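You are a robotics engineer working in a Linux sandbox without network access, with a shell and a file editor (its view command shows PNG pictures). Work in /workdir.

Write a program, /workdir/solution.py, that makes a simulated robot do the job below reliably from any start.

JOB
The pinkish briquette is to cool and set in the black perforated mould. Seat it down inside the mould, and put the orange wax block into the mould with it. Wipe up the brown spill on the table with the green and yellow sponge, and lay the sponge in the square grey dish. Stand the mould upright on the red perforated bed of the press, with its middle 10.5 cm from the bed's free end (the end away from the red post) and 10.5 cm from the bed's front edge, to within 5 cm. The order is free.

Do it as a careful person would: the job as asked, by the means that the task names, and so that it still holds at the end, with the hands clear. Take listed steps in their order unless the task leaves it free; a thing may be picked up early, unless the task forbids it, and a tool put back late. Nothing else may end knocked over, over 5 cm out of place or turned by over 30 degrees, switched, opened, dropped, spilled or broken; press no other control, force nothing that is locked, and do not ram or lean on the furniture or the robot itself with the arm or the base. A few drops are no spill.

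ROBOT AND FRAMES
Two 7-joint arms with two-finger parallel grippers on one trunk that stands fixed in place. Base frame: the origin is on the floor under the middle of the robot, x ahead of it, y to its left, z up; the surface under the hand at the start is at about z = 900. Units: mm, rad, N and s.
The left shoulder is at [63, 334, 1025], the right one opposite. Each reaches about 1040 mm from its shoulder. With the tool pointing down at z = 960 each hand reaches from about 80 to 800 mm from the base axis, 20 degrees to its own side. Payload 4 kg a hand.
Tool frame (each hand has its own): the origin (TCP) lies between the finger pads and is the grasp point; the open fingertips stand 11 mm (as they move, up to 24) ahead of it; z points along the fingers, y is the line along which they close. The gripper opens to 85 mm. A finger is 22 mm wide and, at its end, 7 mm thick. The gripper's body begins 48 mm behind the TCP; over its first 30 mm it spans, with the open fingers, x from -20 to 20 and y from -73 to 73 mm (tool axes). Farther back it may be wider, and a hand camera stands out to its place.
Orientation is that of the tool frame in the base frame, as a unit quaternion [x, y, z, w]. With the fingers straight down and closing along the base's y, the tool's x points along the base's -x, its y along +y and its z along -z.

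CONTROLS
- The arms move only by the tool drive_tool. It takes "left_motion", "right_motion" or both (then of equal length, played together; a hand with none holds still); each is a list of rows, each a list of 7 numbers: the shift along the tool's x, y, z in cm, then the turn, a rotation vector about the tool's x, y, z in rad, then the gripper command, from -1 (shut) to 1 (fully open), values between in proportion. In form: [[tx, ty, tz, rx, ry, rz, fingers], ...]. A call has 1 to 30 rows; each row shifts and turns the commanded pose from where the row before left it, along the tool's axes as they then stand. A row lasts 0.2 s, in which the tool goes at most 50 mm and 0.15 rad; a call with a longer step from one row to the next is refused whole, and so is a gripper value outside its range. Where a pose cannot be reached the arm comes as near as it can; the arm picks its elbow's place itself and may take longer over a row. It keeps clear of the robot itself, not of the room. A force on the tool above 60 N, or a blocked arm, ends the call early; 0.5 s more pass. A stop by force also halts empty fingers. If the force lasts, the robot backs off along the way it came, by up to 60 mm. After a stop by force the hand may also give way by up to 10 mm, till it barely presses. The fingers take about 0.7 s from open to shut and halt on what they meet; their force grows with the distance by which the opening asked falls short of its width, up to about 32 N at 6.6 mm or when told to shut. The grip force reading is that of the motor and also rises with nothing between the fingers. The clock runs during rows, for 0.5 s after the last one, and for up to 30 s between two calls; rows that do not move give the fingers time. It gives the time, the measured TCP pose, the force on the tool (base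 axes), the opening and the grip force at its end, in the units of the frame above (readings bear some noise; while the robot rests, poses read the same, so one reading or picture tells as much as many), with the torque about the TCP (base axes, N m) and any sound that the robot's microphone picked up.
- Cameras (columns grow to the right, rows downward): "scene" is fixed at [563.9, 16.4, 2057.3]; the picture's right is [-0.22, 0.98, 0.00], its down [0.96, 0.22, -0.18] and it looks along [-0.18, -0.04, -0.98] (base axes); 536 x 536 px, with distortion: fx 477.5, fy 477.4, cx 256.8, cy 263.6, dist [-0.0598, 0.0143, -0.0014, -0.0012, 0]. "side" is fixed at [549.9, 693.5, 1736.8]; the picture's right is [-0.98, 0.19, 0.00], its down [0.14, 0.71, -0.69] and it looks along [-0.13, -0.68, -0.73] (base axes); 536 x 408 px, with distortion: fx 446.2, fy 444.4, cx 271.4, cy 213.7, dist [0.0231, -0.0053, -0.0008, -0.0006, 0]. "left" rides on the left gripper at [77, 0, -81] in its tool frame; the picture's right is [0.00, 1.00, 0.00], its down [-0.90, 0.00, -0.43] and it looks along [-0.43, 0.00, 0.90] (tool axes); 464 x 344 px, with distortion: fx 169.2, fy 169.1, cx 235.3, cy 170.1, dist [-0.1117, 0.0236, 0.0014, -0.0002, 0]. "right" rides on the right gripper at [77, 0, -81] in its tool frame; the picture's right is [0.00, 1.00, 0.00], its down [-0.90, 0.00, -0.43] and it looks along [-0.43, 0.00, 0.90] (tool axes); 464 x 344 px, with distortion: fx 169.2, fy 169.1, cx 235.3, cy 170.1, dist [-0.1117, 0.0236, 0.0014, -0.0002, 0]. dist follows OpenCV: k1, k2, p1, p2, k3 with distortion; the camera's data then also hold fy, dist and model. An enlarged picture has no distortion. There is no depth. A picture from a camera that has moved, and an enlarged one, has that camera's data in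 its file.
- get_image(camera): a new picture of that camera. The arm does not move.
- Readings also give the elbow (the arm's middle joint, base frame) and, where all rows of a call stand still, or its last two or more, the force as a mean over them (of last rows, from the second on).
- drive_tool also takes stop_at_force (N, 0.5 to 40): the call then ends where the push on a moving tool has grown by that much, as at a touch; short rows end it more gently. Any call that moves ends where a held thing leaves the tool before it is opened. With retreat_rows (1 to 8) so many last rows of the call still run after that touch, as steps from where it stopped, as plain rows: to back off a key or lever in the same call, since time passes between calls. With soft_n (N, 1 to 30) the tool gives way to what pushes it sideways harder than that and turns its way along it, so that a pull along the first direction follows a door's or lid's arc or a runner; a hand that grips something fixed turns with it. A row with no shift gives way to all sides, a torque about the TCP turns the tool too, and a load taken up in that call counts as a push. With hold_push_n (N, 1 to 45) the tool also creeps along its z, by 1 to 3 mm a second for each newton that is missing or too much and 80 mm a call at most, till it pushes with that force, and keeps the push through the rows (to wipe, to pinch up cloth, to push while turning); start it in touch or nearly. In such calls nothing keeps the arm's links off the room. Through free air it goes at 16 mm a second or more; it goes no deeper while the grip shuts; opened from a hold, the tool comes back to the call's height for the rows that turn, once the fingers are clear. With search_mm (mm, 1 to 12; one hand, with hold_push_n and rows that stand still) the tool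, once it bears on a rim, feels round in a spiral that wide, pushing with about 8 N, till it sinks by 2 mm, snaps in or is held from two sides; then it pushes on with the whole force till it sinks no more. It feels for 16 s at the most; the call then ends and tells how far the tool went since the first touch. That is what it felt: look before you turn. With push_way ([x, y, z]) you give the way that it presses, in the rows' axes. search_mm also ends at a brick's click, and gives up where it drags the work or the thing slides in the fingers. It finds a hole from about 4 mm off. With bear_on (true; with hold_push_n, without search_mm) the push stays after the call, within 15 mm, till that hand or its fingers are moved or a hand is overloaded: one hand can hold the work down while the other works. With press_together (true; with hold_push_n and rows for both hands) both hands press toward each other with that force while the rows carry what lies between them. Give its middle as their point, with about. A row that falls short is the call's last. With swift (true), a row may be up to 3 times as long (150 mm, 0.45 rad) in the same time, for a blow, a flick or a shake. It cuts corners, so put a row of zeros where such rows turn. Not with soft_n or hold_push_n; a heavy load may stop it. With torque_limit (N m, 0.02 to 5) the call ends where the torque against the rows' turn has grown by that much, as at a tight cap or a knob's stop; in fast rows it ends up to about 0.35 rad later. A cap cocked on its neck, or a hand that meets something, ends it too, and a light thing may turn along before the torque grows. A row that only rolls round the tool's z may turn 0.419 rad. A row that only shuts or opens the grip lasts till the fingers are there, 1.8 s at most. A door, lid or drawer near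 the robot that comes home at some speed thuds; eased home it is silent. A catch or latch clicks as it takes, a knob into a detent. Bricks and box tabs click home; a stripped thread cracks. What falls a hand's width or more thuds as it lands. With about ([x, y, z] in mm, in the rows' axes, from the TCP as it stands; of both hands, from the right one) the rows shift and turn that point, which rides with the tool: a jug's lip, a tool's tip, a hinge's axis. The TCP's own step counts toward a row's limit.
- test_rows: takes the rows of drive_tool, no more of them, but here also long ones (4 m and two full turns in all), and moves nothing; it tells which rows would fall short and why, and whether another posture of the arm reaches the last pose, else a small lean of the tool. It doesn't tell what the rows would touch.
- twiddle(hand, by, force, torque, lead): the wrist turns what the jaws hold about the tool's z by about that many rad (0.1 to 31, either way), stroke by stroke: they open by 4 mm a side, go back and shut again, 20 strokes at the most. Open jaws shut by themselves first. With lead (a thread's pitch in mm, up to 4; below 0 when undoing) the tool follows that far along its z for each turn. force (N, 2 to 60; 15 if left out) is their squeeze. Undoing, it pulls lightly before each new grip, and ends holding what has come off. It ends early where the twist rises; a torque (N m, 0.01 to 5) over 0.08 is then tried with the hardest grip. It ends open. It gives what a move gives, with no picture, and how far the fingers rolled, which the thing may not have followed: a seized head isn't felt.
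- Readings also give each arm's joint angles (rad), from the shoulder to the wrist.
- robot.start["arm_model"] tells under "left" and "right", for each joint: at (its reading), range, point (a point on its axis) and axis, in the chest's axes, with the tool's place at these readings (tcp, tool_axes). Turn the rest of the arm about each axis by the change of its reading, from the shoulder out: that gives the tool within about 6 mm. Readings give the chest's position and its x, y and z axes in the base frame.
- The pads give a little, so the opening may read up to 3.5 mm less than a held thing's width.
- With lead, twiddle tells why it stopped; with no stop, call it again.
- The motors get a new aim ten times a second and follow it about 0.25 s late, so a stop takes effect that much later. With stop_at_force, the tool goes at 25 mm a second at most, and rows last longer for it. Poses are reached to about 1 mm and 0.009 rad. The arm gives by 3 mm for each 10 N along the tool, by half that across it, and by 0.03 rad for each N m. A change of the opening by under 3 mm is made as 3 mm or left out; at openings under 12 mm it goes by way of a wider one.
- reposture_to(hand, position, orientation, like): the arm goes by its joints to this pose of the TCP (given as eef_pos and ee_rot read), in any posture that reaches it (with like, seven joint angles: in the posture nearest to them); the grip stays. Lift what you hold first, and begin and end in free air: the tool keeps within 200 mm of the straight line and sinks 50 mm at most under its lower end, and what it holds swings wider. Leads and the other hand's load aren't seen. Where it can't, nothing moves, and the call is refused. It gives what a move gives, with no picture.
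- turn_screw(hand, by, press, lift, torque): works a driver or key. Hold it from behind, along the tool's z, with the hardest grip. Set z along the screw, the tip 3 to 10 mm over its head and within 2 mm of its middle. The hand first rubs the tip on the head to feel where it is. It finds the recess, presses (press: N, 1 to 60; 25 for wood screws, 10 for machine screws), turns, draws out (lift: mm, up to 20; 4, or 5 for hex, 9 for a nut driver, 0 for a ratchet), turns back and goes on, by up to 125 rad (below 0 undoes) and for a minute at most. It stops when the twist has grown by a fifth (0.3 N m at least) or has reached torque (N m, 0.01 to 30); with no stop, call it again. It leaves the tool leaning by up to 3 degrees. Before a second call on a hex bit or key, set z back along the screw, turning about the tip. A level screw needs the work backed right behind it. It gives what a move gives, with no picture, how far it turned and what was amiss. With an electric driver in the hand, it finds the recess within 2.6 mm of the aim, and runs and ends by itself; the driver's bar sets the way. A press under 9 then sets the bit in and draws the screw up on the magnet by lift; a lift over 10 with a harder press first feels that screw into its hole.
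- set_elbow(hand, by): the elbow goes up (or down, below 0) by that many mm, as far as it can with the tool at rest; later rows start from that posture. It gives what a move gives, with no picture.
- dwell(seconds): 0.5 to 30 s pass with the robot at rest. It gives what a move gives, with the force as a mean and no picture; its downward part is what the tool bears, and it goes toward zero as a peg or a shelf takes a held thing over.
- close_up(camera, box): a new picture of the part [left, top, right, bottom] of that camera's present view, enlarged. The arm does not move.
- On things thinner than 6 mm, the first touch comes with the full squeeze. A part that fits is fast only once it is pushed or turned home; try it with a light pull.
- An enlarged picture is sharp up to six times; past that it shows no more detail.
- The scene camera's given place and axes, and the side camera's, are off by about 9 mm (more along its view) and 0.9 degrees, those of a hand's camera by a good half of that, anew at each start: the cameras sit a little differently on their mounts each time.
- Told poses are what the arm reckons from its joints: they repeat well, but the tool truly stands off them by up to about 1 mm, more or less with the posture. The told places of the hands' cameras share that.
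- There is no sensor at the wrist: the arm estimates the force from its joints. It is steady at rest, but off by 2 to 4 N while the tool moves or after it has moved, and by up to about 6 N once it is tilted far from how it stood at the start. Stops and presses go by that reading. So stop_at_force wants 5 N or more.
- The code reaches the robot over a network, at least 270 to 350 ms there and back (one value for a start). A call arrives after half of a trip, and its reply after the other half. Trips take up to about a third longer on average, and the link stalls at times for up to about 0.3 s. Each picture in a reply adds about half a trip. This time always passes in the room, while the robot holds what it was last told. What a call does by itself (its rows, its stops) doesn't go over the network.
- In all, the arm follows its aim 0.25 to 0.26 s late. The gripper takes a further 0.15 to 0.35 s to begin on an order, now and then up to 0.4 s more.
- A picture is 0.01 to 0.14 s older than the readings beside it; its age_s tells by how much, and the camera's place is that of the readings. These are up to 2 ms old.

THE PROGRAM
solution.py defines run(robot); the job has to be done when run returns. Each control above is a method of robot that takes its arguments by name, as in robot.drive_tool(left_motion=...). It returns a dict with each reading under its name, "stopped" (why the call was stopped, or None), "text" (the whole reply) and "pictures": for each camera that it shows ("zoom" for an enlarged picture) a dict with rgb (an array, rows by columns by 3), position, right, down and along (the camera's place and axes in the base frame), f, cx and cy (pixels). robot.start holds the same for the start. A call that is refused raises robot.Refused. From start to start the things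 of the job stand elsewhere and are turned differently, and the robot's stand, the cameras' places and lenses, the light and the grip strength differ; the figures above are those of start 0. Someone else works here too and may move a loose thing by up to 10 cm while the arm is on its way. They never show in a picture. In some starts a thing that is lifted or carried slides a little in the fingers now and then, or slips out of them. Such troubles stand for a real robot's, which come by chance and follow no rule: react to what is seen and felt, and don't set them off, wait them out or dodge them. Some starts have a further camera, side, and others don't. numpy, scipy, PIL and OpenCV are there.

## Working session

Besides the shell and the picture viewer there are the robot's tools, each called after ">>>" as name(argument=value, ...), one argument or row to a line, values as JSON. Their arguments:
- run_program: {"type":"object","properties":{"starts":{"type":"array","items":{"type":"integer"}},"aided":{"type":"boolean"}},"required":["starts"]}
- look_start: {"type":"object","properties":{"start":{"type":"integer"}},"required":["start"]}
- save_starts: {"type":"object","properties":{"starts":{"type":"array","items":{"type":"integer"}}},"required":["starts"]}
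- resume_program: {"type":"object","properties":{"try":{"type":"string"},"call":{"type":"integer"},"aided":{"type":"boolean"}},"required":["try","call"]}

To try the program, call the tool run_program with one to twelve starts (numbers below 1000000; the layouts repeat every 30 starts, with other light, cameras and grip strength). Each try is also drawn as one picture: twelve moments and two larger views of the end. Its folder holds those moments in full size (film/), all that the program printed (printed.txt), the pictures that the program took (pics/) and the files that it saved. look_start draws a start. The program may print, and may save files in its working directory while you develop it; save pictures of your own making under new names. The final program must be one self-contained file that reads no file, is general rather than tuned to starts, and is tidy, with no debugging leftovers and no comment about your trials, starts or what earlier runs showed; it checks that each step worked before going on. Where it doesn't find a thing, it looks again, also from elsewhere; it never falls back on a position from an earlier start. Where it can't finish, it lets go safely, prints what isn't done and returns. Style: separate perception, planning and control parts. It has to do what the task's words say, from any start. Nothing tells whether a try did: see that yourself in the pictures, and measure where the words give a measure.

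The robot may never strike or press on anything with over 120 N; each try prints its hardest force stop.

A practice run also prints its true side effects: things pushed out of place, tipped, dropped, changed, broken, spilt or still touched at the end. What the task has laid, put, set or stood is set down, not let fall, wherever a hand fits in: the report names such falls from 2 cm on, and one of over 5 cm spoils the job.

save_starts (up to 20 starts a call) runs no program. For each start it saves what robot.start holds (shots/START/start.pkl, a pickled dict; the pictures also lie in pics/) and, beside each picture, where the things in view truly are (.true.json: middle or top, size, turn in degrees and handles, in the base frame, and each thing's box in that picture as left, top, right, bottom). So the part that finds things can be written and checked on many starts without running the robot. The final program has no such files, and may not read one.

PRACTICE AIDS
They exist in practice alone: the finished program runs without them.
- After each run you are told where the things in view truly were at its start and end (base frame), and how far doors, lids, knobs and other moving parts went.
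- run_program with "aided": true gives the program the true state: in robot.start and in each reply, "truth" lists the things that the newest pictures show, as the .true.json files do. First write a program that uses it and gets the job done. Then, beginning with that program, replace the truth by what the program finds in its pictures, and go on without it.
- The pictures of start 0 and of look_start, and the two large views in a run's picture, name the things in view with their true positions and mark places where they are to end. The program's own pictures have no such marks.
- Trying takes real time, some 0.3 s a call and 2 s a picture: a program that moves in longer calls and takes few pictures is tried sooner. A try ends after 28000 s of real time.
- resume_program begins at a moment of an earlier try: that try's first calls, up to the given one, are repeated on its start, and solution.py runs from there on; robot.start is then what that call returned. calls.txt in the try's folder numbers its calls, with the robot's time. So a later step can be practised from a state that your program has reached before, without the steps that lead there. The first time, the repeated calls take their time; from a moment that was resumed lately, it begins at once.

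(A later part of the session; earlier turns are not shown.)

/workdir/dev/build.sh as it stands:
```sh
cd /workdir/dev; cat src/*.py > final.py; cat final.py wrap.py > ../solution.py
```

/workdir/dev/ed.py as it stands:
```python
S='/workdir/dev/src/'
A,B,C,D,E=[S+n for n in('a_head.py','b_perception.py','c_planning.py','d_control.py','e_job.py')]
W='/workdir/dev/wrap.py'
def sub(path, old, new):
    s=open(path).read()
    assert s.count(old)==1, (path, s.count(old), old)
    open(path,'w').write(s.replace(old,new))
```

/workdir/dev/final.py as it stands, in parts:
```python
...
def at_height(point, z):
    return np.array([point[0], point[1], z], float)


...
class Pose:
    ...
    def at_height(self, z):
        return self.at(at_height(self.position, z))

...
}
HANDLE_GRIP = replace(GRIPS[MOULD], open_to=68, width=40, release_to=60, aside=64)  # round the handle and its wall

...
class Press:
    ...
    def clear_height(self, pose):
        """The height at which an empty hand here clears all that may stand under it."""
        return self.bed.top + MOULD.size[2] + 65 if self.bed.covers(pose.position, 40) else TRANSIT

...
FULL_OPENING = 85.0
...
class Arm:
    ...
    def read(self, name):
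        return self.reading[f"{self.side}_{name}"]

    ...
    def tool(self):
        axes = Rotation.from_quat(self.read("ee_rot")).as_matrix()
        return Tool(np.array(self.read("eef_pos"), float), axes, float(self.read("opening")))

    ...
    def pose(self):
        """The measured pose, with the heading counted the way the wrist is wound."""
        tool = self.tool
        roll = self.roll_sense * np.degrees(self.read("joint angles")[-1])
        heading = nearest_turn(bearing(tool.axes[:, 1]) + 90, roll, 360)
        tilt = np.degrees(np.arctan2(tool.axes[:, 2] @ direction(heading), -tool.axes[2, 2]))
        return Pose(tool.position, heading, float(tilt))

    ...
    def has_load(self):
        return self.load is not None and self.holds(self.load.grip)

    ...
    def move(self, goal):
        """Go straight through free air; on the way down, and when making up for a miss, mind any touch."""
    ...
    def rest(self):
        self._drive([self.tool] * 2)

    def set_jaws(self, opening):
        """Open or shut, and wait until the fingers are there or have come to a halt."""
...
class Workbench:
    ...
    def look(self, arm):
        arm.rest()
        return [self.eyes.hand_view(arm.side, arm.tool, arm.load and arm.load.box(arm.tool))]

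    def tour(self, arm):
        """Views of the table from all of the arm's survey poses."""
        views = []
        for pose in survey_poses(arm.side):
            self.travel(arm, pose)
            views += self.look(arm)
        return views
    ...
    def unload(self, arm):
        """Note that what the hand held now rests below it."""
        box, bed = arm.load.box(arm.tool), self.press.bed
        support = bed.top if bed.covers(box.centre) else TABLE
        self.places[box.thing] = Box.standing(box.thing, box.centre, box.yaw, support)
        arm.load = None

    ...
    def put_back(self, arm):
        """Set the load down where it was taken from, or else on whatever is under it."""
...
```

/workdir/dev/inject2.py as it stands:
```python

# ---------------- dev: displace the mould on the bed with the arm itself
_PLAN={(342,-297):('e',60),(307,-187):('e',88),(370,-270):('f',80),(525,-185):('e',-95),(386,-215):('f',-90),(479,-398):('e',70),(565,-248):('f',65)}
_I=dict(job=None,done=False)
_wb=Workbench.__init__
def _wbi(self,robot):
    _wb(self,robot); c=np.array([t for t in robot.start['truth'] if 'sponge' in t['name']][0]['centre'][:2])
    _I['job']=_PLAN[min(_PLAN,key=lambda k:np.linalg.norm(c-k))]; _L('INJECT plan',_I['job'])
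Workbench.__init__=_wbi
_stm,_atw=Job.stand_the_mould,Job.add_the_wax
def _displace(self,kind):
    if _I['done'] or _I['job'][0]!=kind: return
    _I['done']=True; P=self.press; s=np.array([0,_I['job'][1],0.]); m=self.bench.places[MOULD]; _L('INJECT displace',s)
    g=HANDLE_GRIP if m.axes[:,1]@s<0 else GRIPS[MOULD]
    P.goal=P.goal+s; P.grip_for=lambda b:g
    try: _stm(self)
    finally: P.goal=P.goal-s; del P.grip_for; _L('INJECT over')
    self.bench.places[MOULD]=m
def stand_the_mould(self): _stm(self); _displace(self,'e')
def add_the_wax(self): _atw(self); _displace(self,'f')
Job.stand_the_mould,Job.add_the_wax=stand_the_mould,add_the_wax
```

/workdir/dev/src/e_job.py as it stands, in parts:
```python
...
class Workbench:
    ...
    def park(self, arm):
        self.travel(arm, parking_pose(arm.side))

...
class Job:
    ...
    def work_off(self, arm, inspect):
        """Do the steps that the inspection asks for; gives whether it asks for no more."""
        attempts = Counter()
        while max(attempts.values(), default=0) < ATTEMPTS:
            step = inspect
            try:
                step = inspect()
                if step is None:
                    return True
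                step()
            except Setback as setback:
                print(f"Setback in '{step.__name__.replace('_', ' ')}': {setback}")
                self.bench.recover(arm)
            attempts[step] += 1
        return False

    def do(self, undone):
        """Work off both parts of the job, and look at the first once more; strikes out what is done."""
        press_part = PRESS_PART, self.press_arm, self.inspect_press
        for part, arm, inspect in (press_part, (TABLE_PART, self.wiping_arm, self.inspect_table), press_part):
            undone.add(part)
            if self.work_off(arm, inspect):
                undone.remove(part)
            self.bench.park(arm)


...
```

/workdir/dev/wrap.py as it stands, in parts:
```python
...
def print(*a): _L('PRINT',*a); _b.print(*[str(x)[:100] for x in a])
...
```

```bash
cd /workdir; for s in 58 52; do echo == $s; grep -vE 'refine' runs/036_start$s/log.txt | sed -n '/INJECT over/,/inspect_press  \(insert\|None\)/p;/INJECT displace/,/INJECT over/p' | grep -E 'INJECT|< exam|#.*rows' | cut -c1-135 | sed 's/ q \[.*//' | head -52; done
```

```text
== 58
INJECT displace [ 0. 60.  0.]
   #63 t=133 l rows 1  p [ 679.3  220.4 1110. ] h -0 F [1.4, 0.3, 0.9] open 85.2 0.1
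   #64 t=134 l rows 2  p [ 651.5  174.7 1110.3] h -0 F [1.9, 0.1, 0.9] open 85.2 0.1
   #65 t=136 l rows 7  p [ 407.4  176.6 1111.7] h -0 F [3.5, -0.5, 0.1] open 85.2 0.0
   #66 t=138 l rows 2  p [ 408.5  175.1 1179.7] h -0 F [2.1, 0.5, 0.7] open 85.2 0.1
   #68 t=151 l rows 2 {'stop_at_force': 12.0} p [ 407.3  175.8 1109.9] h -0 F [0.4, -1.1, 1.1] open 85.2 0.1
   #69 t=154 l rows 7  p [ 650.6  172.9 1111.3] h -0 F [1.2, 0.8, -1.2] open 85.2 0.0
   #70 t=156 l rows 2  p [ 651.2  173.5 1109.9] h -0 F [0.7, 0.6, -0.3] open 85.2 0.1
< examine mould mould [677.9 174.  995. ] yaw 179.9 ERR [ 1.1 -1.   0. ] -0.1 tilt 0
   #72 t=159 l rows 2  p [ 651.2  173.6 1110. ] h -0 F [0.7, 0.6, -0.3] open 68.4 0.1
   #73 t=160 l rows 2  p [ 680.2  109.1 1109.9] h -0 F [0.0, -0.3, -0.5] open 68.4 0.0
   #74 t=162 l rows 1 {'stop_at_force': 12.0} p [ 679.4  109.6 1088.7] h -0 F [0.8, -1.5, 1.1] open 68.4 0.1
   #75 t=163 l rows 2  p [ 679.6  109.7 1088.9] h -0 F [0.9, -1.4, 1.1] open 68.4 0.2
   #77 t=165 l rows 2  p [ 679.6  109.8 1088.9] h -0 F [0.9, -1.3, 1.0] open 85.2 0.0
   #78 t=166 l rows 1  p [ 679.9  110.2 1109.4] h -0 F [1.3, -1.8, -0.8] open 85.2 0.2
   #79 t=168 l rows 2  p [ 652.7  174.7 1110.8] h 0 F [1.8, 0.1, 0.8] open 85.2 0.2
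   #80 t=169 l rows 2  p [ 652.9  174.4 1110.7] h 0 F [1.9, -0.2, 0.7] open 85.2 0.1
< examine mould mould [678.1 174.1 995. ] yaw 179.7 ERR [ 0.9 -1.1  0. ] -0.3 tilt 0
   #82 t=172 l rows 2  p [ 652.9  174.5 1110.8] h 0 F [2.0, -0.2, 0.8] open 68.4 0.2
   #83 t=173 l rows 2  p [ 680.3  109.1 1111. ] h -0 F [0.8, 0.3, 0.8] open 68.4 0.1
   #84 t=175 l rows 1 {'stop_at_force': 12.0} p [ 679.8  110.3 1087.9] h -1 F [1.7, -1.6, 2.7] open 68.4 0.1
   #85 t=176 l rows 1  p [ 680.1  110.3 1090.1] h -0 F [1.6, -2.1, 1.8] open 68.4 0.0
   #86 t=181 l rows 19 {'stop_at_force': 8} p [ 680.6  110.8 1016.8] h -0 F [2.3, -1.2, 0.9] open 68.4 0.0
   #87 t=183 l rows 2  p [ 680.6  110.4 1017.4] h -0 F [2.2, -1.2, 0.8] open 42.3 40.8
   #88 t=185 l rows 2  p [ 680.7  110.4 1017.5] h -1 F [2.1, -0.4, 2.4] open 42.3 41.6
   #89 t=187 l rows 1  p [ 681.   110.5 1029.5] h -0 F [2.0, -2.3, -9.5] open 42.3 41.4
   #90 t=188 l rows 3  p [ 678.4  171.  1029.8] h -0 F [1.1, -0.6, -8.9] open 42.3 41.5
   #91 t=190 l rows 1  p [ 679.7  170.5 1028.1] h -0 F [1.1, 0.2, -8.6] open 42.3 41.2
   #92 t=192 l rows 10 {'stop_at_force': 12} p [ 678.7  170.4 1017.7] h -0 F [2.2, 0.3, -3.5] open 42.3 41.4
   #93 t=194 l rows 2  p [ 679.   170.5 1016.7] h -0 F [1.3, 0.3, 2.3] open 60.0 0.0
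   #94 t=196 l rows 2  p [ 678.   170.8 1079.1] h -0 F [1.8, -1.0, 0.7] open 60.0 0.1
   #95 t=198 l rows 2  p [ 677.9  170.9 1078.8] h -0 F [1.6, -0.8, 1.2] open 85.2 0.0
INJECT over
INJECT over
   #96 t=199 l rows 1  p [ 677.8  170.6 1109.8] h -0 F [2.3, -0.2, 0.0] open 85.2 0.1
   #97 t=200 l rows 1  p [ 651.5  174.5 1111.1] h -0 F [2.1, -0.6, 1.0] open 85.2 0.0
   #98 t=201 l rows 2  p [ 651.5  174.6 1110.5] h -0 F [2.1, -0.3, 1.3] open 85.2 0.0
   #100 t=204 l rows 2  p [ 636.5  240.7 1110.3] h 1 F [0.9, -3.2, 0.1] open 85.2 0.0
   #101 t=205 l rows 2  p [ 636.8  241.  1109.6] h 1 F [0.9, -3.1, 1.3] open 85.2 0.1
< examine mould mould [676.3 234.4 995. ] yaw -178.2 ERR [-1.  -1.4  0. ] -0.2 tilt 0
   #103 t=208 l rows 1  p [ 651.6  233.9 1110.7] h 2 F [1.6, -0.4, 1.4] open 85.2 0.0
   #104 t=209 l rows 2  p [ 651.4  233.5 1110.6] h 2 F [1.3, -0.7, 1.2] open 85.2 0.1
< examine mould mould [674.2 234.3 995. ] yaw -178.0 ERR [ 1.1 -1.4  0. ] 0.0 tilt 0
   #106 t=212 l rows 2  p [ 651.4  233.5 1110.5] h 2 F [1.3, -0.6, 1.2] open 68.1 0.1
   #107 t=213 l rows 2  p [ 679.   170.8 1110.6] h 2 F [2.6, -0.1, -0.3] open 68.1 0.0
   #108 t=215 l rows 1 {'stop_at_force': 12.0} p [ 678.8  170.6 1088.5] h 2 F [1.6, -1.1, 1.7] open 68.1 0.0
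   #109 t=216 l rows 2  p [ 678.6  170.7 1089. ] h 2 F [1.7, -1.1, 1.8] open 68.1 0.2
   #111 t=218 l rows 2  p [ 678.7  170.8 1088.9] h 2 F [1.7, -1.1, 1.8] open 85.2 0.0
   #112 t=220 l rows 1  p [ 678.1  170.1 1109.3] h 2 F [0.6, -1.6, -1.4] open 85.2 0.1
   #113 t=221 l rows 2  p [ 649.3  233.2 1110.6] h 2 F [2.6, -2.8, 0.2] open 85.2 0.0
   #114 t=222 l rows 2  p [ 649.4  233.5 1110.2] h 2 F [1.7, -2.3, -0.1] open 85.2 0.0
< examine mould mould [673.9 234.3 995. ] yaw -177.9 ERR [ 1.3 -1.4  0. ] 0.1 tilt 0
== 52
INJECT displace [ 0. 80.  0.]
   #132 t=244 l rows 2  p [ 716.7  225.6 1109.6] h -0 F [1.4, 2.3, 0.0] open 85.2 0.1
   #133 t=246 l rows 1  p [ 700.7  225.5 1110.6] h -0 F [0.1, 1.5, 0.5] open 85.2 0.2
   #134 t=247 l rows 2  p [ 699.8  225.  1110.8] h -0 F [0.5, 1.6, 1.0] open 85.2 0.0
< examine mould mould [725.5 225.  995. ] yaw 179.4 ERR [-0.5 -2.   0. ] -0.6 tilt 0
   #136 t=250 l rows 2  p [ 699.8  225.  1110.8] h -0 F [0.3, 1.7, 1.0] open 68.4 0.0
   #137 t=251 l rows 2  p [ 728.2  161.  1110. ] h -1 F [-0.4, 1.8, 1.1] open 68.4 0.1
   #138 t=253 l rows 1 {'stop_at_force': 12.0} p [ 727.1  161.  1088.6] h -1 F [-1.1, 1.5, -0.3] open 68.4 0.1
   #139 t=254 l rows 2  p [ 727.3  161.  1088.9] h -1 F [-1.1, 1.5, -0.3] open 68.4 0.0
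   #141 t=256 l rows 2  p [ 727.5  160.6 1088.7] h -1 F [-0.8, 1.9, 0.1] open 85.2 0.1
   #142 t=257 l rows 1  p [ 727.1  160.6 1110.5] h -1 F [0.0, 1.5, 0.3] open 85.2 0.2
   #143 t=259 l rows 2  p [ 700.1  225.9 1110.6] h -1 F [-0.2, 1.7, 0.4] open 85.2 0.0
   #144 t=260 l rows 2  p [ 700.1  225.3 1109.8] h -1 F [-0.3, 1.0, 0.4] open 85.2 0.1
< examine mould mould [725.1 225.  995. ] yaw 179.5 ERR [-0.1 -2.   0. ] -0.5 tilt 0
   #146 t=263 l rows 2  p [ 700.1  225.3 1109.9] h -1 F [-0.3, 1.2, 0.4] open 68.4 0.0
   #147 t=264 l rows 2  p [ 727.   161.6 1110.2] h -0 F [-0.2, 1.7, 0.9] open 68.4 0.1
   #148 t=266 l rows 1 {'stop_at_force': 12.0} p [ 727.2  159.9 1088.8] h -0 F [-0.3, 1.4, 1.1] open 68.4 0.1
   #149 t=267 l rows 1  p [ 727.3  161.3 1088.4] h -0 F [-1.3, 0.7, -0.3] open 68.4 0.0
   #150 t=272 l rows 18 {'stop_at_force': 8} p [ 727.   160.9 1025.4] h -0 F [-1.1, 1.3, 1.2] open 68.4 0.4
   #151 t=274 l rows 2  p [ 727.   161.3 1030.7] h -1 F [-2.6, 0.7, 6.1] open 40.0 36.3
   #152 t=275 l rows 2  p [ 727.   161.3 1030.7] h -0 F [-3.1, 0.8, 6.3] open 40.0 35.6
   #153 t=276 l rows 1  p [ 727.3  162.4 1032.2] h -1 F [0.5, 2.3, -7.0] open 40.0 35.4
   #154 t=278 l rows 1 {'stop_at_force': 12.0} p [ 727.5  160.6 1047.5] h -0 F [0.0, 1.2, -16.1] open 41.6 36.1
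   #155 t=281 l rows 4  p [ 727.   241.1 1046.9] h -0 F [-0.3, 0.4, -16.9] open 41.6 36.3
   #156 t=282 l rows 1  p [ 727.4  240.8 1041.9] h -1 F [0.0, 0.7, -9.8] open 41.6 35.4
   #157 t=283 l rows 1  p [ 727.4  239.3 1039.7] h -0 F [-0.1, -0.6, -7.8] open 40.8 35.3
   #158 t=284 l rows 1  p [ 726.7  241.6 1038.5] h 0 F [-0.4, -0.2, -5.5] open 40.4 35.6
   #159 t=286 l rows 10 {'stop_at_force': 12} p [ 726.6  239.9 1034.8] h 0 F [1.3, 1.3, -7.6] open 40.4 36.1
   #160 t=289 l rows 2  p [ 725.8  238.6 1031. ] h 0 F [-0.2, 1.4, 1.3] open 59.5 0.0
   #161 t=290 l rows 2  p [ 727.1  241.2 1095.7] h 0 F [0.4, 1.2, -0.1] open 59.5 0.0
   #162 t=292 l rows 2  p [ 727.1  240.6 1095.1] h 0 F [0.2, 1.7, 0.3] open 85.2 0.1
INJECT over
INJECT over
   #163 t=293 l rows 1  p [ 728.  240. 1110.] h 0 F [-0.4, 1.7, 0.4] open 85.2 0.0
   #164 t=294 l rows 1  p [ 699.4  225.9 1110.4] h -1 F [0.4, 2.4, 0.4] open 85.2 0.0
   #165 t=295 l rows 2  p [ 699.6  225.9 1110.4] h -1 F [-0.2, 2.6, 0.6] open 85.2 0.1
   #167 t=299 l rows 3  p [ 701.2  315.4 1110.7] h -0 F [0.1, 3.5, 0.3] open 85.2 0.0
   #168 t=301 l rows 2  p [ 701.4  316.6 1110.5] h -0 F [0.0, 2.7, 0.8] open 85.2 0.1
< examine mould mould [723.6 304.2 995. ] yaw -178.8 ERR [ 1.  -2.3  0. ] 0.2 tilt 0
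   #170 t=303 l rows 1  p [ 697.6  304.  1110.8] h 1 F [0.3, 0.8, -0.5] open 85.2 0.0
   #171 t=304 l rows 2  p [ 697.7  304.1 1110.9] h 1 F [0.3, 0.9, -0.4] open 85.2 0.1
< examine mould mould [724.  304.3 995. ] yaw -179.1 ERR [ 0.6 -2.3  0. ] -0.1 tilt 0
   #173 t=307 l rows 2  p [ 697.7  304.1 1110.9] h 1 F [0.2, 0.9, -0.4] open 68.4 0.1
   #174 t=309 l rows 2  p [ 728.3  240.7 1110.8] h 1 F [-0.5, 1.2, 0.5] open 68.4 0.0
   #175 t=310 l rows 1 {'stop_at_force': 12.0} p [ 726.8  239.7 1088. ] h 0 F [-1.0, 1.1, 0.8] open 68.4 0.0
   #176 t=312 l rows 2  p [ 726.9  239.8 1088.5] h 1 F [-1.0, 1.2, 0.8] open 68.4 0.2
   #178 t=313 l rows 1  p [ 727.   239.7 1088.9] h 1 F [-0.5, 1.3, 0.7] open 68.4 0.0
   #179 t=317 l rows 18 {'stop_at_force': 8} p [ 728.  240. 1040.] h 1 F [0.5, 1.6, 1.6] open 68.4 0.1
   #180 t=318 l rows 1  p [ 727.5  241.2 1047.4] h 1 F [0.4, 0.7, -1.3] open 68.4 0.1
   #181 t=319 l rows 1  p [ 727.3  240.2 1048.2] h 1 F [0.1, 1.3, -0.4] open 68.4 0.0
   #182 t=321 l rows 8 {'stop_at_force': 8} p [ 727.9  239.4 1039.4] h 1 F [-0.1, 0.9, 0.0] open 68.4 0.0
   #183 t=322 l rows 1  p [ 726.8  240.7 1047.8] h 1 F [0.0, 1.0, 0.2] open 68.4 0.1
```

```bash
cd /workdir; for s in 52 56 212 57 222; do echo == $s; grep -vE 'refine' runs/036_start$s/log.txt | sed -n '/INJECT over/,/> inspect_table/p' | grep -E "< exam|< lies|stop_at_force': 8|PRINT|< inspect|filling" | cut -c1-135 | sed 's/ q \[.*//' | head -24; done
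```

```text
== 52
< examine mould mould [723.6 304.2 995. ] yaw -178.8 ERR [ 1.  -2.3  0. ] 0.2 tilt 0
< inspect_press  stand_the_mould
< examine mould mould [724.  304.3 995. ] yaw -179.1 ERR [ 0.6 -2.3  0. ] -0.1 tilt 0
< lies_still mould True
   #179 t=317 l rows 18 {'stop_at_force': 8} p [ 728.  240. 1040.] h 1 F [0.5, 1.6, 1.6] open 68.4 0.1
   #182 t=321 l rows 8 {'stop_at_force': 8} p [ 727.9  239.4 1039.4] h 1 F [-0.1, 0.9, 0.0] open 68.4 0.0
   #185 t=325 l rows 8 {'stop_at_force': 8} p [ 727.8  242.5 1040.3] h 1 F [0.2, 1.8, 1.5] open 68.4 0.4
   #189 t=331 l rows 8 {'stop_at_force': 8} p [ 727.1  238.  1025.4] h 1 F [-2.2, -0.6, 2.6] open 68.4 0.3
< examine mould mould [724.5 223.2 995. ] yaw -179.2 ERR [ 0.1 -1.2  0. ] -0.2 tilt 0
== 56
< examine mould mould [726.9  60.4 995. ] yaw -0.1 ERR [ 0.9 -2.6  0. ] -0.1 tilt 0
< inspect_press  stand_the_mould
< examine mould mould [726.7  60.4 995. ] yaw -0.2 ERR [ 0.7 -2.6  0. ] -0.2 tilt 0
< lies_still mould False
< examine mould mould [727.   60.5 995. ] yaw -0.1 ERR [ 1.  -2.5  0. ] -0.1 tilt 0
   #197 t=368 l rows 18 {'stop_at_force': 8} p [ 730.   124.2 1041. ] h 0 F [0.9, 1.6, 0.2] open 68.2 0.8
   #200 t=373 l rows 8 {'stop_at_force': 8} p [ 730.1  125.3 1040.3] h -0 F [-0.2, 0.6, 3.2] open 68.2 0.1
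   #203 t=377 l rows 8 {'stop_at_force': 8} p [ 730.   127.3 1026.2] h -0 F [-0.2, 1.8, 0.5] open 68.2 0.2
< examine mould mould [728.  151.4 995. ] yaw -0.2 ERR [ 1.  -2.6  0. ] -0.2 tilt 0
== 212
< examine mould mould [776.8 237.5 995. ] yaw -179.3 ERR [-3.1  0.5  0. ] -0.3 tilt 0
< inspect_press  stand_the_mould
< examine mould mould [776.8 237.9 995. ] yaw -179.4 ERR [-3.2  0.1  0. ] -0.4 tilt 0
< lies_still mould False
< examine mould mould [776.6 237.6 995. ] yaw -179.4 ERR [-3.   0.5  0. ] -0.4 tilt 0
   #190 t=345 l rows 18 {'stop_at_force': 8} p [ 779.7  173.9 1041.4] h 1 F [-1.2, 0.5, 1.0] open 68.0 1.0
   #193 t=349 l rows 9 {'stop_at_force': 8} p [ 779.5  172.8 1041. ] h 0 F [1.1, -0.4, 0.0] open 68.0 0.3
   #196 t=353 l rows 9 {'stop_at_force': 8} p [ 779.9  176.  1041.7] h 0 F [1.7, 0.2, 0.6] open 68.0 0.1
   #200 t=358 l rows 8 {'stop_at_force': 8} p [ 779.7  170.2 1026.2] h 1 F [0.9, -0.6, 7.9] open 68.8 1.5
< examine mould mould [778.  174.9 995. ] yaw -179.5 ERR [-2.4  0.2  0. ] -0.5 tilt 0
== 57
< examine mould mould [775.8 108.6 995. ] yaw -0.2 ERR [-0.2 -0.4  0. ] -0.2 tilt 0
< inspect_press  stand_the_mould
< examine mould mould [775.6 108.6 995. ] yaw -0.3 ERR [-0.4 -0.4  0. ] -0.3 tilt 0
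< lies_still mould False
< examine mould mould [775.4 108.8 995. ] yaw -0.3 ERR [-0.6 -0.2  0. ] -0.3 tilt 0
   #140 t=264 l rows 18 {'stop_at_force': 8} p [ 777.7  173.  1017.3] h -1 F [-2.4, -0.8, 0.4] open 68.4 0.1
< examine mould mould [775.3 202.9 995. ] yaw 0.2 ERR [-0.7 -1.1  0. ] 0.2 tilt 0
      briq filling 0.00
< inspect_press  insert_the_briquette
< examine briquette briquette [489.6 370.  928.5] yaw 90.4 ERR [-0.   0.4  0.5] 0.4 tilt 0
< lies_still briquette True
   #169 t=310 l rows 11 {'stop_at_force': 8} p [489.5 367.6 950.6] h 90 F [3.0, -1.2, 0.4] open 85.2 0.0
      mould filling 0.99
< examine mould mould [774.9 203.1 995. ] yaw 0.2 ERR [-1.1 -0.9  0. ] 0.2 tilt 0
      briq filling 0.95
< inspect_press  seat_the_briquette
< examine mould mould [775.  203.2 995. ] yaw 0.1 ERR [-1.  -0.8  0. ] 0.1 tilt 0
< inspect_press  add_the_wax
< examine wax block wax block [589.6 299.3 911. ] yaw 90.9 ERR [ 0.7 -0.4  0. ] 0.9 tilt 0
< lies_still wax block True
   #212 t=388 l rows 10 {'stop_at_force': 8} p [589.5 291.2 928.7] h 91 F [-0.3, -1.9, -0.9] open 60.3 0.1
      mould filling 0.97
< examine mould mould [774.9 203.1 995. ] yaw 0.1 ERR [-1.1 -0.9  0. ] 0.1 tilt 0
== 222
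< examine mould mould [776.5 221.1 995. ] yaw -0.2 ERR [-0.5  0.1  0. ] -0.2 tilt 0
< inspect_press  stand_the_mould
< examine mould mould [776.6 221.  995. ] yaw -0.5 ERR [-0.4  0.   0. ] -0.5 tilt 0
< lies_still mould False
< examine mould mould [776.9 220.6 995. ] yaw -0.3 ERR [-0.1 -0.4  0. ] -0.3 tilt 0
   #104 t=205 l rows 18 {'stop_at_force': 8} p [ 777.9  173.6 1019.6] h -0 F [-2.2, -0.6, 0.2] open 40.0 0.1
< examine mould mould [774.8 151.4 995. ] yaw 0.3 ERR [-0.2 -1.6  0. ] 0.3 tilt 0
      briq filling 0.00
< inspect_press  insert_the_briquette
< examine briquette briquette [402.1 287.9 928.5] yaw 93.0 ERR [3.1 0.  0.5] 1.0 tilt 0
< lies_still briquette True
   #131 t=251 l rows 11 {'stop_at_force': 8} p [402.2 286.8 950.9] h 94 F [1.0, -0.4, -0.2] open 85.1 0.0
      mould filling 0.66
PRINT Setback in 'insert the briquette': the mould is not where it stood
< examine mould mould [778.6  96.2 995. ] yaw -0.2 ERR [-0.4 -0.8  0. ] -0.2 tilt 0
< inspect_press  stand_the_mould
< examine mould mould [778.5  96.2 995. ] yaw -0.2 ERR [-0.5 -0.8  0. ] -0.2 tilt 0
< lies_still mould False
< examine mould mould [778.8  96.3 995. ] yaw -0.2 ERR [-0.2 -0.7  0. ] -0.2 tilt 0
   #174 t=325 l rows 18 {'stop_at_force': 8} p [ 781.7  159.7 1017.4] h -0 F [1.2, -1.2, 0.0] open 68.5 0.1
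< examine mould mould [775.2 152.2 995. ] yaw -1.4 ERR [-0.1 -0.8  0. ] 0.6 tilt 0
      briq filling 0.00
< inspect_press  insert_the_briquette
< examine briquette briquette [401.8 287.7 928.5] yaw 93.6 ERR [ 3.3 -0.4  0.5] 0.6 tilt 0
```

```bash
cd /workdir; cat > solution.py <<'EOF'
def run(robot):
    for fingers in (-1, -1, -1, -1, -0.5, -0.5):
        r = robot.drive_tool(left_motion=[[0, 0, 0, 0, 0, 0, fingers]] * 2)
        print(fingers, r["t"], r["left_opening"], r["stopped"])
EOF
```

```text
(no output)
```

>>> resume_program(
  try="036_start51",
  call=49,
)

```text
start 51: the program ran to its end; ended at 101 s after 6 calls; force stops 0; side effects: sponge was laid on the spill, not wiped over it; picture: runs/037_start51/film.png
truly, at the start (base frame, mm): wet paper briquette middle [390.0, 370.0, 928.0], turned 0.0 degrees; briquette mould middle [400.0, 130.0, 950.0], turned 0.0 degrees; wax block middle [490.0, 300.0, 911.0], turned -90.0 degrees; sponge middle [307.0, -187.0, 916.0]; clip dish middle [670.0, -368.0, 912.0], turned -93.0 degrees; press loading bed top [680.0, 205.0, 945.0], turned -90.0 degrees; briquette press lever middle [680.0, 140.0, 1324.0], turned to -0.0 degrees (shut 0.0, open 38.0); briquette press ram middle [680.0, -45.0, 1092.0], slid to 0.0 (shut -2.0, open 50.0); rubber glove middle [510.0, 563.0, 1028.0], its own corners [[547.0, 617.0, 973.0], [555.0, 519.0, 973.0], [485.0, 530.0, 952.0], [474.0, 608.0, 975.0]], 35% lying open; pulp wad middle [645.0, 505.0, 952.0], turned -83.0 degrees
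truly, at the end (base frame, mm): wet paper briquette middle [390.0, 370.0, 928.0], turned 0.0 degrees; briquette mould middle [409.0, 129.0, 950.0], turned 4.0 degrees; wax block middle [490.0, 300.0, 911.0], turned -90.0 degrees; sponge middle [307.0, -187.0, 916.0]; clip dish middle [670.0, -368.0, 912.0], turned -93.0 degrees; press loading bed top [680.0, 205.0, 945.0], turned -90.0 degrees; briquette press ram middle [680.0, -45.0, 1092.0], slid to 0.0 (shut -2.0, open 50.0); briquette press lever middle [680.0, 140.0, 1324.0], turned to -0.0 degrees (shut 0.0, open 38.0); wax marker middle [562.0, -574.0, 913.0], turned -158.0 degrees; pulp wad middle [645.0, 505.0, 952.0], turned -83.0 degrees; rubber glove middle [510.0, 563.0, 1028.0], its own corners [[547.0, 617.0, 973.0], [555.0, 519.0, 973.0], [485.0, 530.0, 952.0], [474.0, 608.0, 975.0]], 35% lying open
truly, parts that move: briquette press lever turns from 0 (shut) to 38 (open) degrees: -0 at the start, -0 to -0 on the way, -0 at the end; briquette press ram slides from -2 (shut) to 50 (open) mm: 0 at the start, 0 to 0 on the way, 0 at the end
-1 94.2 0.0 stopped in row 1 (left hand): the held thing left the tool; the commanded pose is now the measured one
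-1 95.4 0.0 None
-1 96.6 0.0 None
-1 97.8 0.0 None
-0.5 99.6 20.8 None
-0.5 100.8 20.8 None
```

```bash
cd /workdir/dev; python3 - <<'EOF'
from ed import *
sub(C,'open_to=68, width=40, release_to=60, aside=64)','open_to=58, width=42, release_to=56, aside=65)')
sub(E,'''        arm.rest()
        if arm.has_load():
            self.put_back(arm)
        if arm.load:
            self.unload(arm)
        arm.set_jaws(max(arm.opening_asked, min(arm.tool.opening + 20, FULL_OPENING)))
        arm.move(arm.pose.at_height(max(arm.pose.height, self.press.clear_height(arm.pose))))
        arm.set_jaws(FULL_OPENING)
''','''        with suppress(Setback):     # a stop may also end the call that follows it
            arm.rest()
        if arm.has_load():
            self.put_back(arm)
        if arm.load:
            self.unload(arm)
        with suppress(Setback):
            arm.set_jaws(max(arm.opening_asked, min(arm.tool.opening + 20, FULL_OPENING)))
        with suppress(Setback):
            arm.move(arm.pose.at_height(max(arm.pose.height, self.press.clear_height(arm.pose))))
            arm.set_jaws(FULL_OPENING)
''')
EOF
sh build.sh; awk 'length>120' final.py; cd /workdir; grep -h -A3 'held thing left' runs/0[0-3]*_*/log.txt | grep -E 'STOP|Giving' | cut -c1-150 | sed 's/ q \[.*\]//' ; grep -l 'held thing left' runs/0[0-3]*_*/log.txt; grep -l 'Giving up' runs/0[123]*_*/printed.txt
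```

```text
  STOP stopped in row 5 (left hand): the held thing left the tool; the commanded pose is now the measured one
  STOP stopped in row 18 (left hand): the held thing left the tool; the commanded pose is now the measured one
   #60 t=102 l rows 3  p [ 497.1   38.8 1066.1] h -89 F [-0.5, 0.1, -0.7] open 0.0 33.6 STOP stopped in row 3 (
   #51 t=103 l rows 13  p [ 641.   220.6 1092.6] h -0 F [-0.5, 0.2, 0.8] open 0.0 24.4 STOP stopped in row 12 (
   #47 t=91 l rows 3  p [ 413.1   14.  1058.1] h 5 F [1.7, 0.5, 2.3] open 0.0 31.0 STOP stopped in row 3 (left 
   #51 t=105 l rows 3  p [ 451.2   76.4 1057.2] h -88 F [0.6, 0.9, 0.3] open 0.0 16.5 STOP stopped in row 3 (le
   #170 t=302 l rows 2 {'stop_at_force': 12.0} p [ 776.9  220.4 1084.3] h -0 F [0.6, 0.2, 1.6] open 0.0 21.7 ST
   #71 t=130 l rows 3  p [ 414.2  174.5 1057.8] h 25 F [-0.5, -2.8, -2.8] open 0.0 32.4 STOP stopped in row 3 (
   #48 t=94 l rows 3  p [ 506.4   25.2 1057.3] h 13 F [-0.2, -1.2, 0.6] open 0.0 27.8 STOP stopped in row 3 (le
   #51 t=106 l rows 3  p [ 459.5   72.  1058.4] h 269 F [-0.8, 2.0, -1.4] open 0.0 28.4 STOP stopped in row 3 (
   #49 t=94 l rows 3  p [ 466.2  131.4 1057.7] h 270 F [-0.1, -0.9, -0.5] open 0.0 26.6 STOP stopped in row 3 (
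   #50 t=94 l rows 2  p [ 466.2  131.4 1057.7] h 270 F [-0.1, -0.9, -0.5] open 0.0 26.3 STOP stopped in row 1 (
PRINT Giving up: stopped in row 1 (left hand): the held thing left the tool; the commanded pose is now the measured one
runs/008_start1/log.txt
runs/008_start5/log.txt
runs/013_start32/log.txt
runs/014_start36/log.txt
runs/023_start73/log.txt
runs/024_start100/log.txt
runs/024_start101/log.txt
runs/024_start102/log.txt
runs/024_start103/log.txt
runs/024_start104/log.txt
runs/024_start105/log.txt
runs/024_start106/log.txt
runs/024_start95/log.txt
runs/024_start96/log.txt
runs/024_start97/log.txt
runs/024_start98/log.txt
runs/024_start99/log.txt
runs/031_start151/log.txt
runs/031_start152/log.txt
runs/036_start51/log.txt
runs/014_start42/printed.txt
runs/036_start51/printed.txt
```

```bash
cd /workdir/dev; python3 - <<'EOF'
from ed import *
sub(E,'''        """Do the steps that the inspection asks for; gives whether it asks for no more."""''','''        """Do the steps that the inspection asks for, and park the arm; gives whether it asks for no more."""''')
sub(E,'''                if step is None:
                    return True
''','''                if step is None:
                    self.bench.park(arm)
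                    return True
''')
sub(E,'''            attempts[step] += 1
        return False
''','''            attempts[step] += 1
        self.bench.park(arm)
        return False
''')
sub(E,'''                undone.remove(part)
            self.bench.park(arm)
''','''                undone.remove(part)
''')
EOF
sed -n '/def work_off/,/^PRESS_PART/p' src/e_job.py
```

```text
    def work_off(self, arm, inspect):
        """Do the steps that the inspection asks for, and park the arm; gives whether it asks for no more."""
        attempts = Counter()
        while max(attempts.values(), default=0) < ATTEMPTS:
            step = inspect
            try:
                step = inspect()
                if step is None:
                    self.bench.park(arm)
                    return True
                step()
            except Setback as setback:
                print(f"Setback in '{step.__name__.replace('_', ' ')}': {setback}")
                self.bench.recover(arm)
            attempts[step] += 1
        self.bench.park(arm)
        return False

    def do(self, undone):
        """Work off both parts of the job, and look at the first once more; strikes out what is done."""
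        press_part = PRESS_PART, self.press_arm, self.inspect_press
        for part, arm, inspect in (press_part, (TABLE_PART, self.wiping_arm, self.inspect_table), press_part):
            undone.add(part)
            if self.work_off(arm, inspect):
                undone.remove(part)


PRESS_PART = "the mould on the press with the briquette and the wax in it"
```

```bash
cd /workdir/dev; python3 - <<'EOF'
from ed import *
sub(E,'''                step = inspect()
                if step is None:
                    self.bench.park(arm)
                    return True
                step()
''','''                wanted = inspect()
                if wanted is None:
                    self.bench.park(arm)
                    return True
                step = wanted
                step()
''')
EOF
sh build.sh; awk 'length>120' final.py; cat inject2.py >> ../solution.py; python3 -c "exec(open('/workdir/solution.py').read().replace(\"open('log.txt','w')\",'None'))"
```

```text
(no output)
```

>>> run_program(
  starts=[51,82,86,242,88],
  aided=true,
)

```text
start 51: the program ran to its end; ended at 489 s after 285 calls; force stops 0; side effects: none; picture: runs/038_start51/film.png
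truly, at the start (base frame, mm): wet paper briquette middle [390.0, 370.0, 928.0], turned 0.0 degrees; briquette mould middle [400.0, 130.0, 950.0], turned 0.0 degrees; wax block middle [490.0, 300.0, 911.0], turned -90.0 degrees; sponge middle [307.0, -187.0, 916.0]; clip dish middle [670.0, -368.0, 912.0], turned -93.0 degrees; press loading bed top [680.0, 205.0, 945.0], turned -90.0 degrees; briquette press lever middle [680.0, 140.0, 1324.0], turned to -0.0 degrees (shut 0.0, open 38.0); briquette press ram middle [680.0, -45.0, 1092.0], slid to 0.0 (shut -2.0, open 50.0); rubber glove middle [510.0, 563.0, 1028.0], its own corners [[547.0, 617.0, 973.0], [555.0, 519.0, 973.0], [485.0, 530.0, 952.0], [474.0, 608.0, 975.0]], 35% lying open; pulp wad middle [645.0, 505.0, 952.0], turned -83.0 degrees
truly, at the end (base frame, mm): wet paper briquette middle [672.0, 222.0, 977.0], turned -87.0 degrees; briquette mould middle [673.0, 202.0, 995.0], turned 92.0 degrees; wax block middle [675.0, 221.0, 1017.0], turned -177.0 degrees; sponge middle [669.0, -368.0, 920.0]; clip dish middle [670.0, -368.0, 912.0], turned -93.0 degrees; press loading bed top [680.0, 205.0, 945.0], turned -90.0 degrees; rubber glove middle [507.0, 571.0, 1028.0], its own corners [[545.0, 624.0, 973.0], [550.0, 526.0, 973.0], [483.0, 539.0, 952.0], [474.0, 617.0, 974.0]], 34% lying open; rubber glove middle [545.0, 699.0, 1026.0], its own corners [[548.0, 752.0, 979.0], [489.0, 675.0, 981.0], [544.0, 646.0, 959.0], [592.0, 711.0, 942.0]], 33% lying open; wax marker middle [562.0, -574.0, 913.0], turned -158.0 degrees; pulp wad middle [640.0, 509.0, 952.0], turned -85.0 degrees; pulp wad middle [613.0, 605.0, 952.0], turned -56.0 degrees
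truly, parts that move: briquette press lever turns from 0 (shut) to 38 (open) degrees: -0 at the start, -0 to -0 on the way, -0 at the end; briquette press ram slides from -2 (shut) to 50 (open) mm: 0 at the start, 0 to 0 on the way, 0 at the end; wipes tub lid turns from 0 (shut) to 120 (open) degrees: -0 at the start, -0 to -0 on the way, -0 at the end

start 82: the program ran to its end; ended at 600 s after 343 calls; force stops 0; side effects: none; picture: runs/038_start82/film.png
truly, at the start (base frame, mm): wet paper briquette middle [440.0, 370.0, 928.0], turned 0.0 degrees; briquette mould middle [387.0, 78.0, 950.0], turned 95.0 degrees; wax block middle [540.0, 300.0, 911.0], turned -90.0 degrees; sponge middle [370.0, -270.0, 916.0]; clip dish middle [624.0, -323.0, 912.0], turned -122.0 degrees; press loading bed top [730.0, 205.0, 945.0], turned -90.0 degrees; briquette press ram middle [730.0, -45.0, 1092.0], slid to 0.0 (shut -2.0, open 50.0); briquette press lever middle [730.0, 140.0, 1324.0], turned to -0.0 degrees (shut 0.0, open 38.0)
truly, at the end (base frame, mm): wet paper briquette middle [726.0, 218.0, 977.0], turned -90.0 degrees; briquette mould middle [725.0, 201.0, 995.0], turned 91.0 degrees; wax block middle [727.0, 219.0, 1017.0], turned -180.0 degrees; sponge middle [624.0, -323.0, 920.0]; clip dish middle [624.0, -323.0, 912.0], turned -122.0 degrees; press loading bed top [730.0, 205.0, 945.0], turned -90.0 degrees; rubber glove middle [560.0, 563.0, 1028.0], its own corners [[597.0, 617.0, 973.0], [605.0, 519.0, 973.0], [535.0, 530.0, 952.0], [524.0, 608.0, 975.0]], 35% lying open; rubber glove middle [595.0, 692.0, 1026.0], its own corners [[596.0, 745.0, 979.0], [540.0, 667.0, 981.0], [595.0, 639.0, 959.0], [642.0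, 704.0, 942.0]], 32% lying open
truly, parts that move: briquette press ram slides from -2 (shut) to 50 (open) mm: 0 at the start, 0 to 0 on the way, 0 at the end; briquette press lever turns from 0 (shut) to 38 (open) degrees: -0 at the start, -0 to -0 on the way, -0 at the end; wipes tub lid turns from 0 (shut) to 120 (open) degrees: -0 at the start, -0 to -0 on the way, -0 at the end
Setback in 'stand the mould': the left hand met something on its way

start 86: the program ran to its end; ended at 583 s after 309 calls; force stops 0; side effects: none; picture: runs/038_start86/film.png
truly, at the start (base frame, mm): wet paper briquette middle [440.0, 320.0, 928.0], turned 0.0 degrees; briquette mould middle [415.0, 76.0, 950.0], turned -169.0 degrees; wax block middle [540.0, 250.0, 911.0], turned -90.0 degrees; sponge middle [386.0, -215.0, 916.0]; clip dish middle [432.0, -418.0, 912.0], turned 93.0 degrees; press loading bed top [730.0, 155.0, 945.0], turned -90.0 degrees; briquette press ram middle [730.0, -95.0, 1092.0], slid to 0.0 (shut -2.0, open 50.0); briquette press lever middle [730.0, 90.0, 1324.0], turned to -0.0 degrees (shut 0.0, open 38.0); rubber glove middle [560.0, 513.0, 1028.0], its own corners [[597.0, 567.0, 973.0], [605.0, 469.0, 973.0], [535.0, 480.0, 952.0], [524.0, 558.0, 975.0]], 35% lying open
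truly, at the end (base frame, mm): wet paper briquette middle [727.0, 156.0, 977.0], turned -90.0 degrees; briquette mould middle [728.0, 173.0, 995.0], turned -90.0 degrees; wax block middle [729.0, 154.0, 1017.0], turned -180.0 degrees; sponge middle [430.0, -419.0, 920.0]; clip dish middle [432.0, -418.0, 912.0], turned 93.0 degrees; press loading bed top [730.0, 155.0, 945.0], turned -90.0 degrees; rubber glove middle [560.0, 513.0, 1028.0], its own corners [[597.0, 567.0, 973.0], [605.0, 469.0, 973.0], [535.0, 480.0, 952.0], [524.0, 558.0, 975.0]], 35% lying open
truly, parts that move: briquette press ram slides from -2 (shut) to 50 (open) mm: 0 at the start, 0 to 0 on the way, 0 at the end; briquette press lever turns from 0 (shut) to 38 (open) degrees: -0 at the start, -0 to -0 on the way, -0 at the end

start 242: the program ran to its end; ended at 501 s after 282 calls; force stops 0; side effects: none; picture: runs/038_start242/film.png
truly, at the start (base frame, mm): wet paper briquette middle [399.0, 298.0, 928.0], turned -34.0 degrees; briquette mould middle [392.0, 73.0, 950.0], turned -1.0 degrees; wax block middle [590.0, 250.0, 911.0], turned -90.0 degrees; sponge middle [565.0, -248.0, 916.0]; clip dish middle [489.0, -498.0, 912.0], turned -120.0 degrees; press loading bed top [780.0, 155.0, 945.0], turned -90.0 degrees
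truly, at the end (base frame, mm): wet paper briquette middle [773.0, 168.0, 977.0], turned -91.0 degrees; briquette mould middle [774.0, 150.0, 995.0], turned 90.0 degrees; wax block middle [775.0, 168.0, 1017.0], turned 179.0 degrees; sponge middle [487.0, -498.0, 920.0]; clip dish middle [489.0, -498.0, 912.0], turned -120.0 degrees; press loading bed top [780.0, 155.0, 945.0], turned -90.0 degrees; rubber glove middle [610.0, 513.0, 1028.0], its own corners [[647.0, 567.0, 973.0], [655.0, 469.0, 973.0], [585.0, 480.0, 952.0], [574.0, 558.0, 975.0]], 35% lying open; rubber glove middle [645.0, 642.0, 1026.0], its own corners [[646.0, 695.0, 979.0], [589.0, 617.0, 981.0], [645.0, 589.0, 959.0], [692.0, 654.0, 942.0]], 32% lying open
truly, parts that move: briquette press ram slides from -2 (shut) to 50 (open) mm: 0 at the start, 0 to 0 on the way, 0 at the end; briquette press lever turns from 0 (shut) to 38 (open) degrees: -0 at the start, -0 to -0 on the way, -0 at the end; wipes tub lid turns from 0 (shut) to 120 (open) degrees: -0 at the start, -0 to -0 on the way, -0 at the end
Setback in 'add the wax': stopped in row 1 (left hand): the arm was blocked; the commanded pose is n
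Setback in 'stand the mould': stopped in row 1 (left hand): the arm was blocked; the commanded pose

start 88: the program ran to its end; ended at 520 s after 288 calls; force stops 0; side effects: none; picture: runs/038_start88/film.png
truly, at the start (base frame, mm): wet paper briquette middle [390.0, 320.0, 928.0], turned 0.0 degrees; briquette mould middle [400.0, 80.0, 950.0], turned 0.0 degrees; wax block middle [490.0, 250.0, 911.0], turned -90.0 degrees; sponge middle [342.0, -297.0, 916.0]; clip dish middle [509.0, -411.0, 912.0], turned -77.0 degrees; press loading bed top [680.0, 155.0, 945.0], turned -90.0 degrees; briquette press ram middle [680.0, -95.0, 1092.0], slid to 0.0 (shut -2.0, open 50.0); briquette press lever middle [680.0, 90.0, 1324.0], turned to -0.0 degrees (shut 0.0, open 38.0); rubber glove middle [510.0, 513.0, 1028.0], its own corners [[547.0, 567.0, 973.0], [555.0, 469.0, 973.0], [485.0, 480.0, 952.0], [474.0, 558.0, 975.0]], 35% lying open
truly, at the end (base frame, mm): wet paper briquette middle [674.0, 170.0, 977.0], turned -88.0 degrees; briquette mould middle [676.0, 152.0, 995.0], turned 92.0 degrees; wax block middle [676.0, 172.0, 1017.0], turned -178.0 degrees; sponge middle [509.0, -412.0, 920.0]; clip dish middle [509.0, -411.0, 912.0], turned -77.0 degrees; press loading bed top [680.0, 155.0, 945.0], turned -90.0 degrees; rubber glove middle [510.0, 513.0, 1028.0], its own corners [[547.0, 567.0, 973.0], [555.0, 469.0, 973.0], [485.0, 480.0, 952.0], [474.0, 558.0, 975.0]], 35% lying open; rubber glove middle [545.0, 642.0, 1026.0], its own corners [[546.0, 695.0, 979.0], [490.0, 617.0, 981.0], [545.0, 589.0, 959.0], [592.0, 654.0, 942.0]], 32% lying open; pulp wad middle [615.0, 550.0, 952.0], turned -54.0 degrees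; wax marker middle [562.0, -624.0, 913.0], turned -158.0 degrees; pulp wad middle [645.0, 455.0, 952.0], turned -83.0 degrees
truly, parts that move: briquette press ram slides from -2 (shut) to 50 (open) mm: 0 at the start, 0 to 0 on the way, 0 at the end; briquette press lever turns from 0 (shut) to 38 (open) degrees: -0 at the start, -0 to -0 on the way, -0 at the end
```

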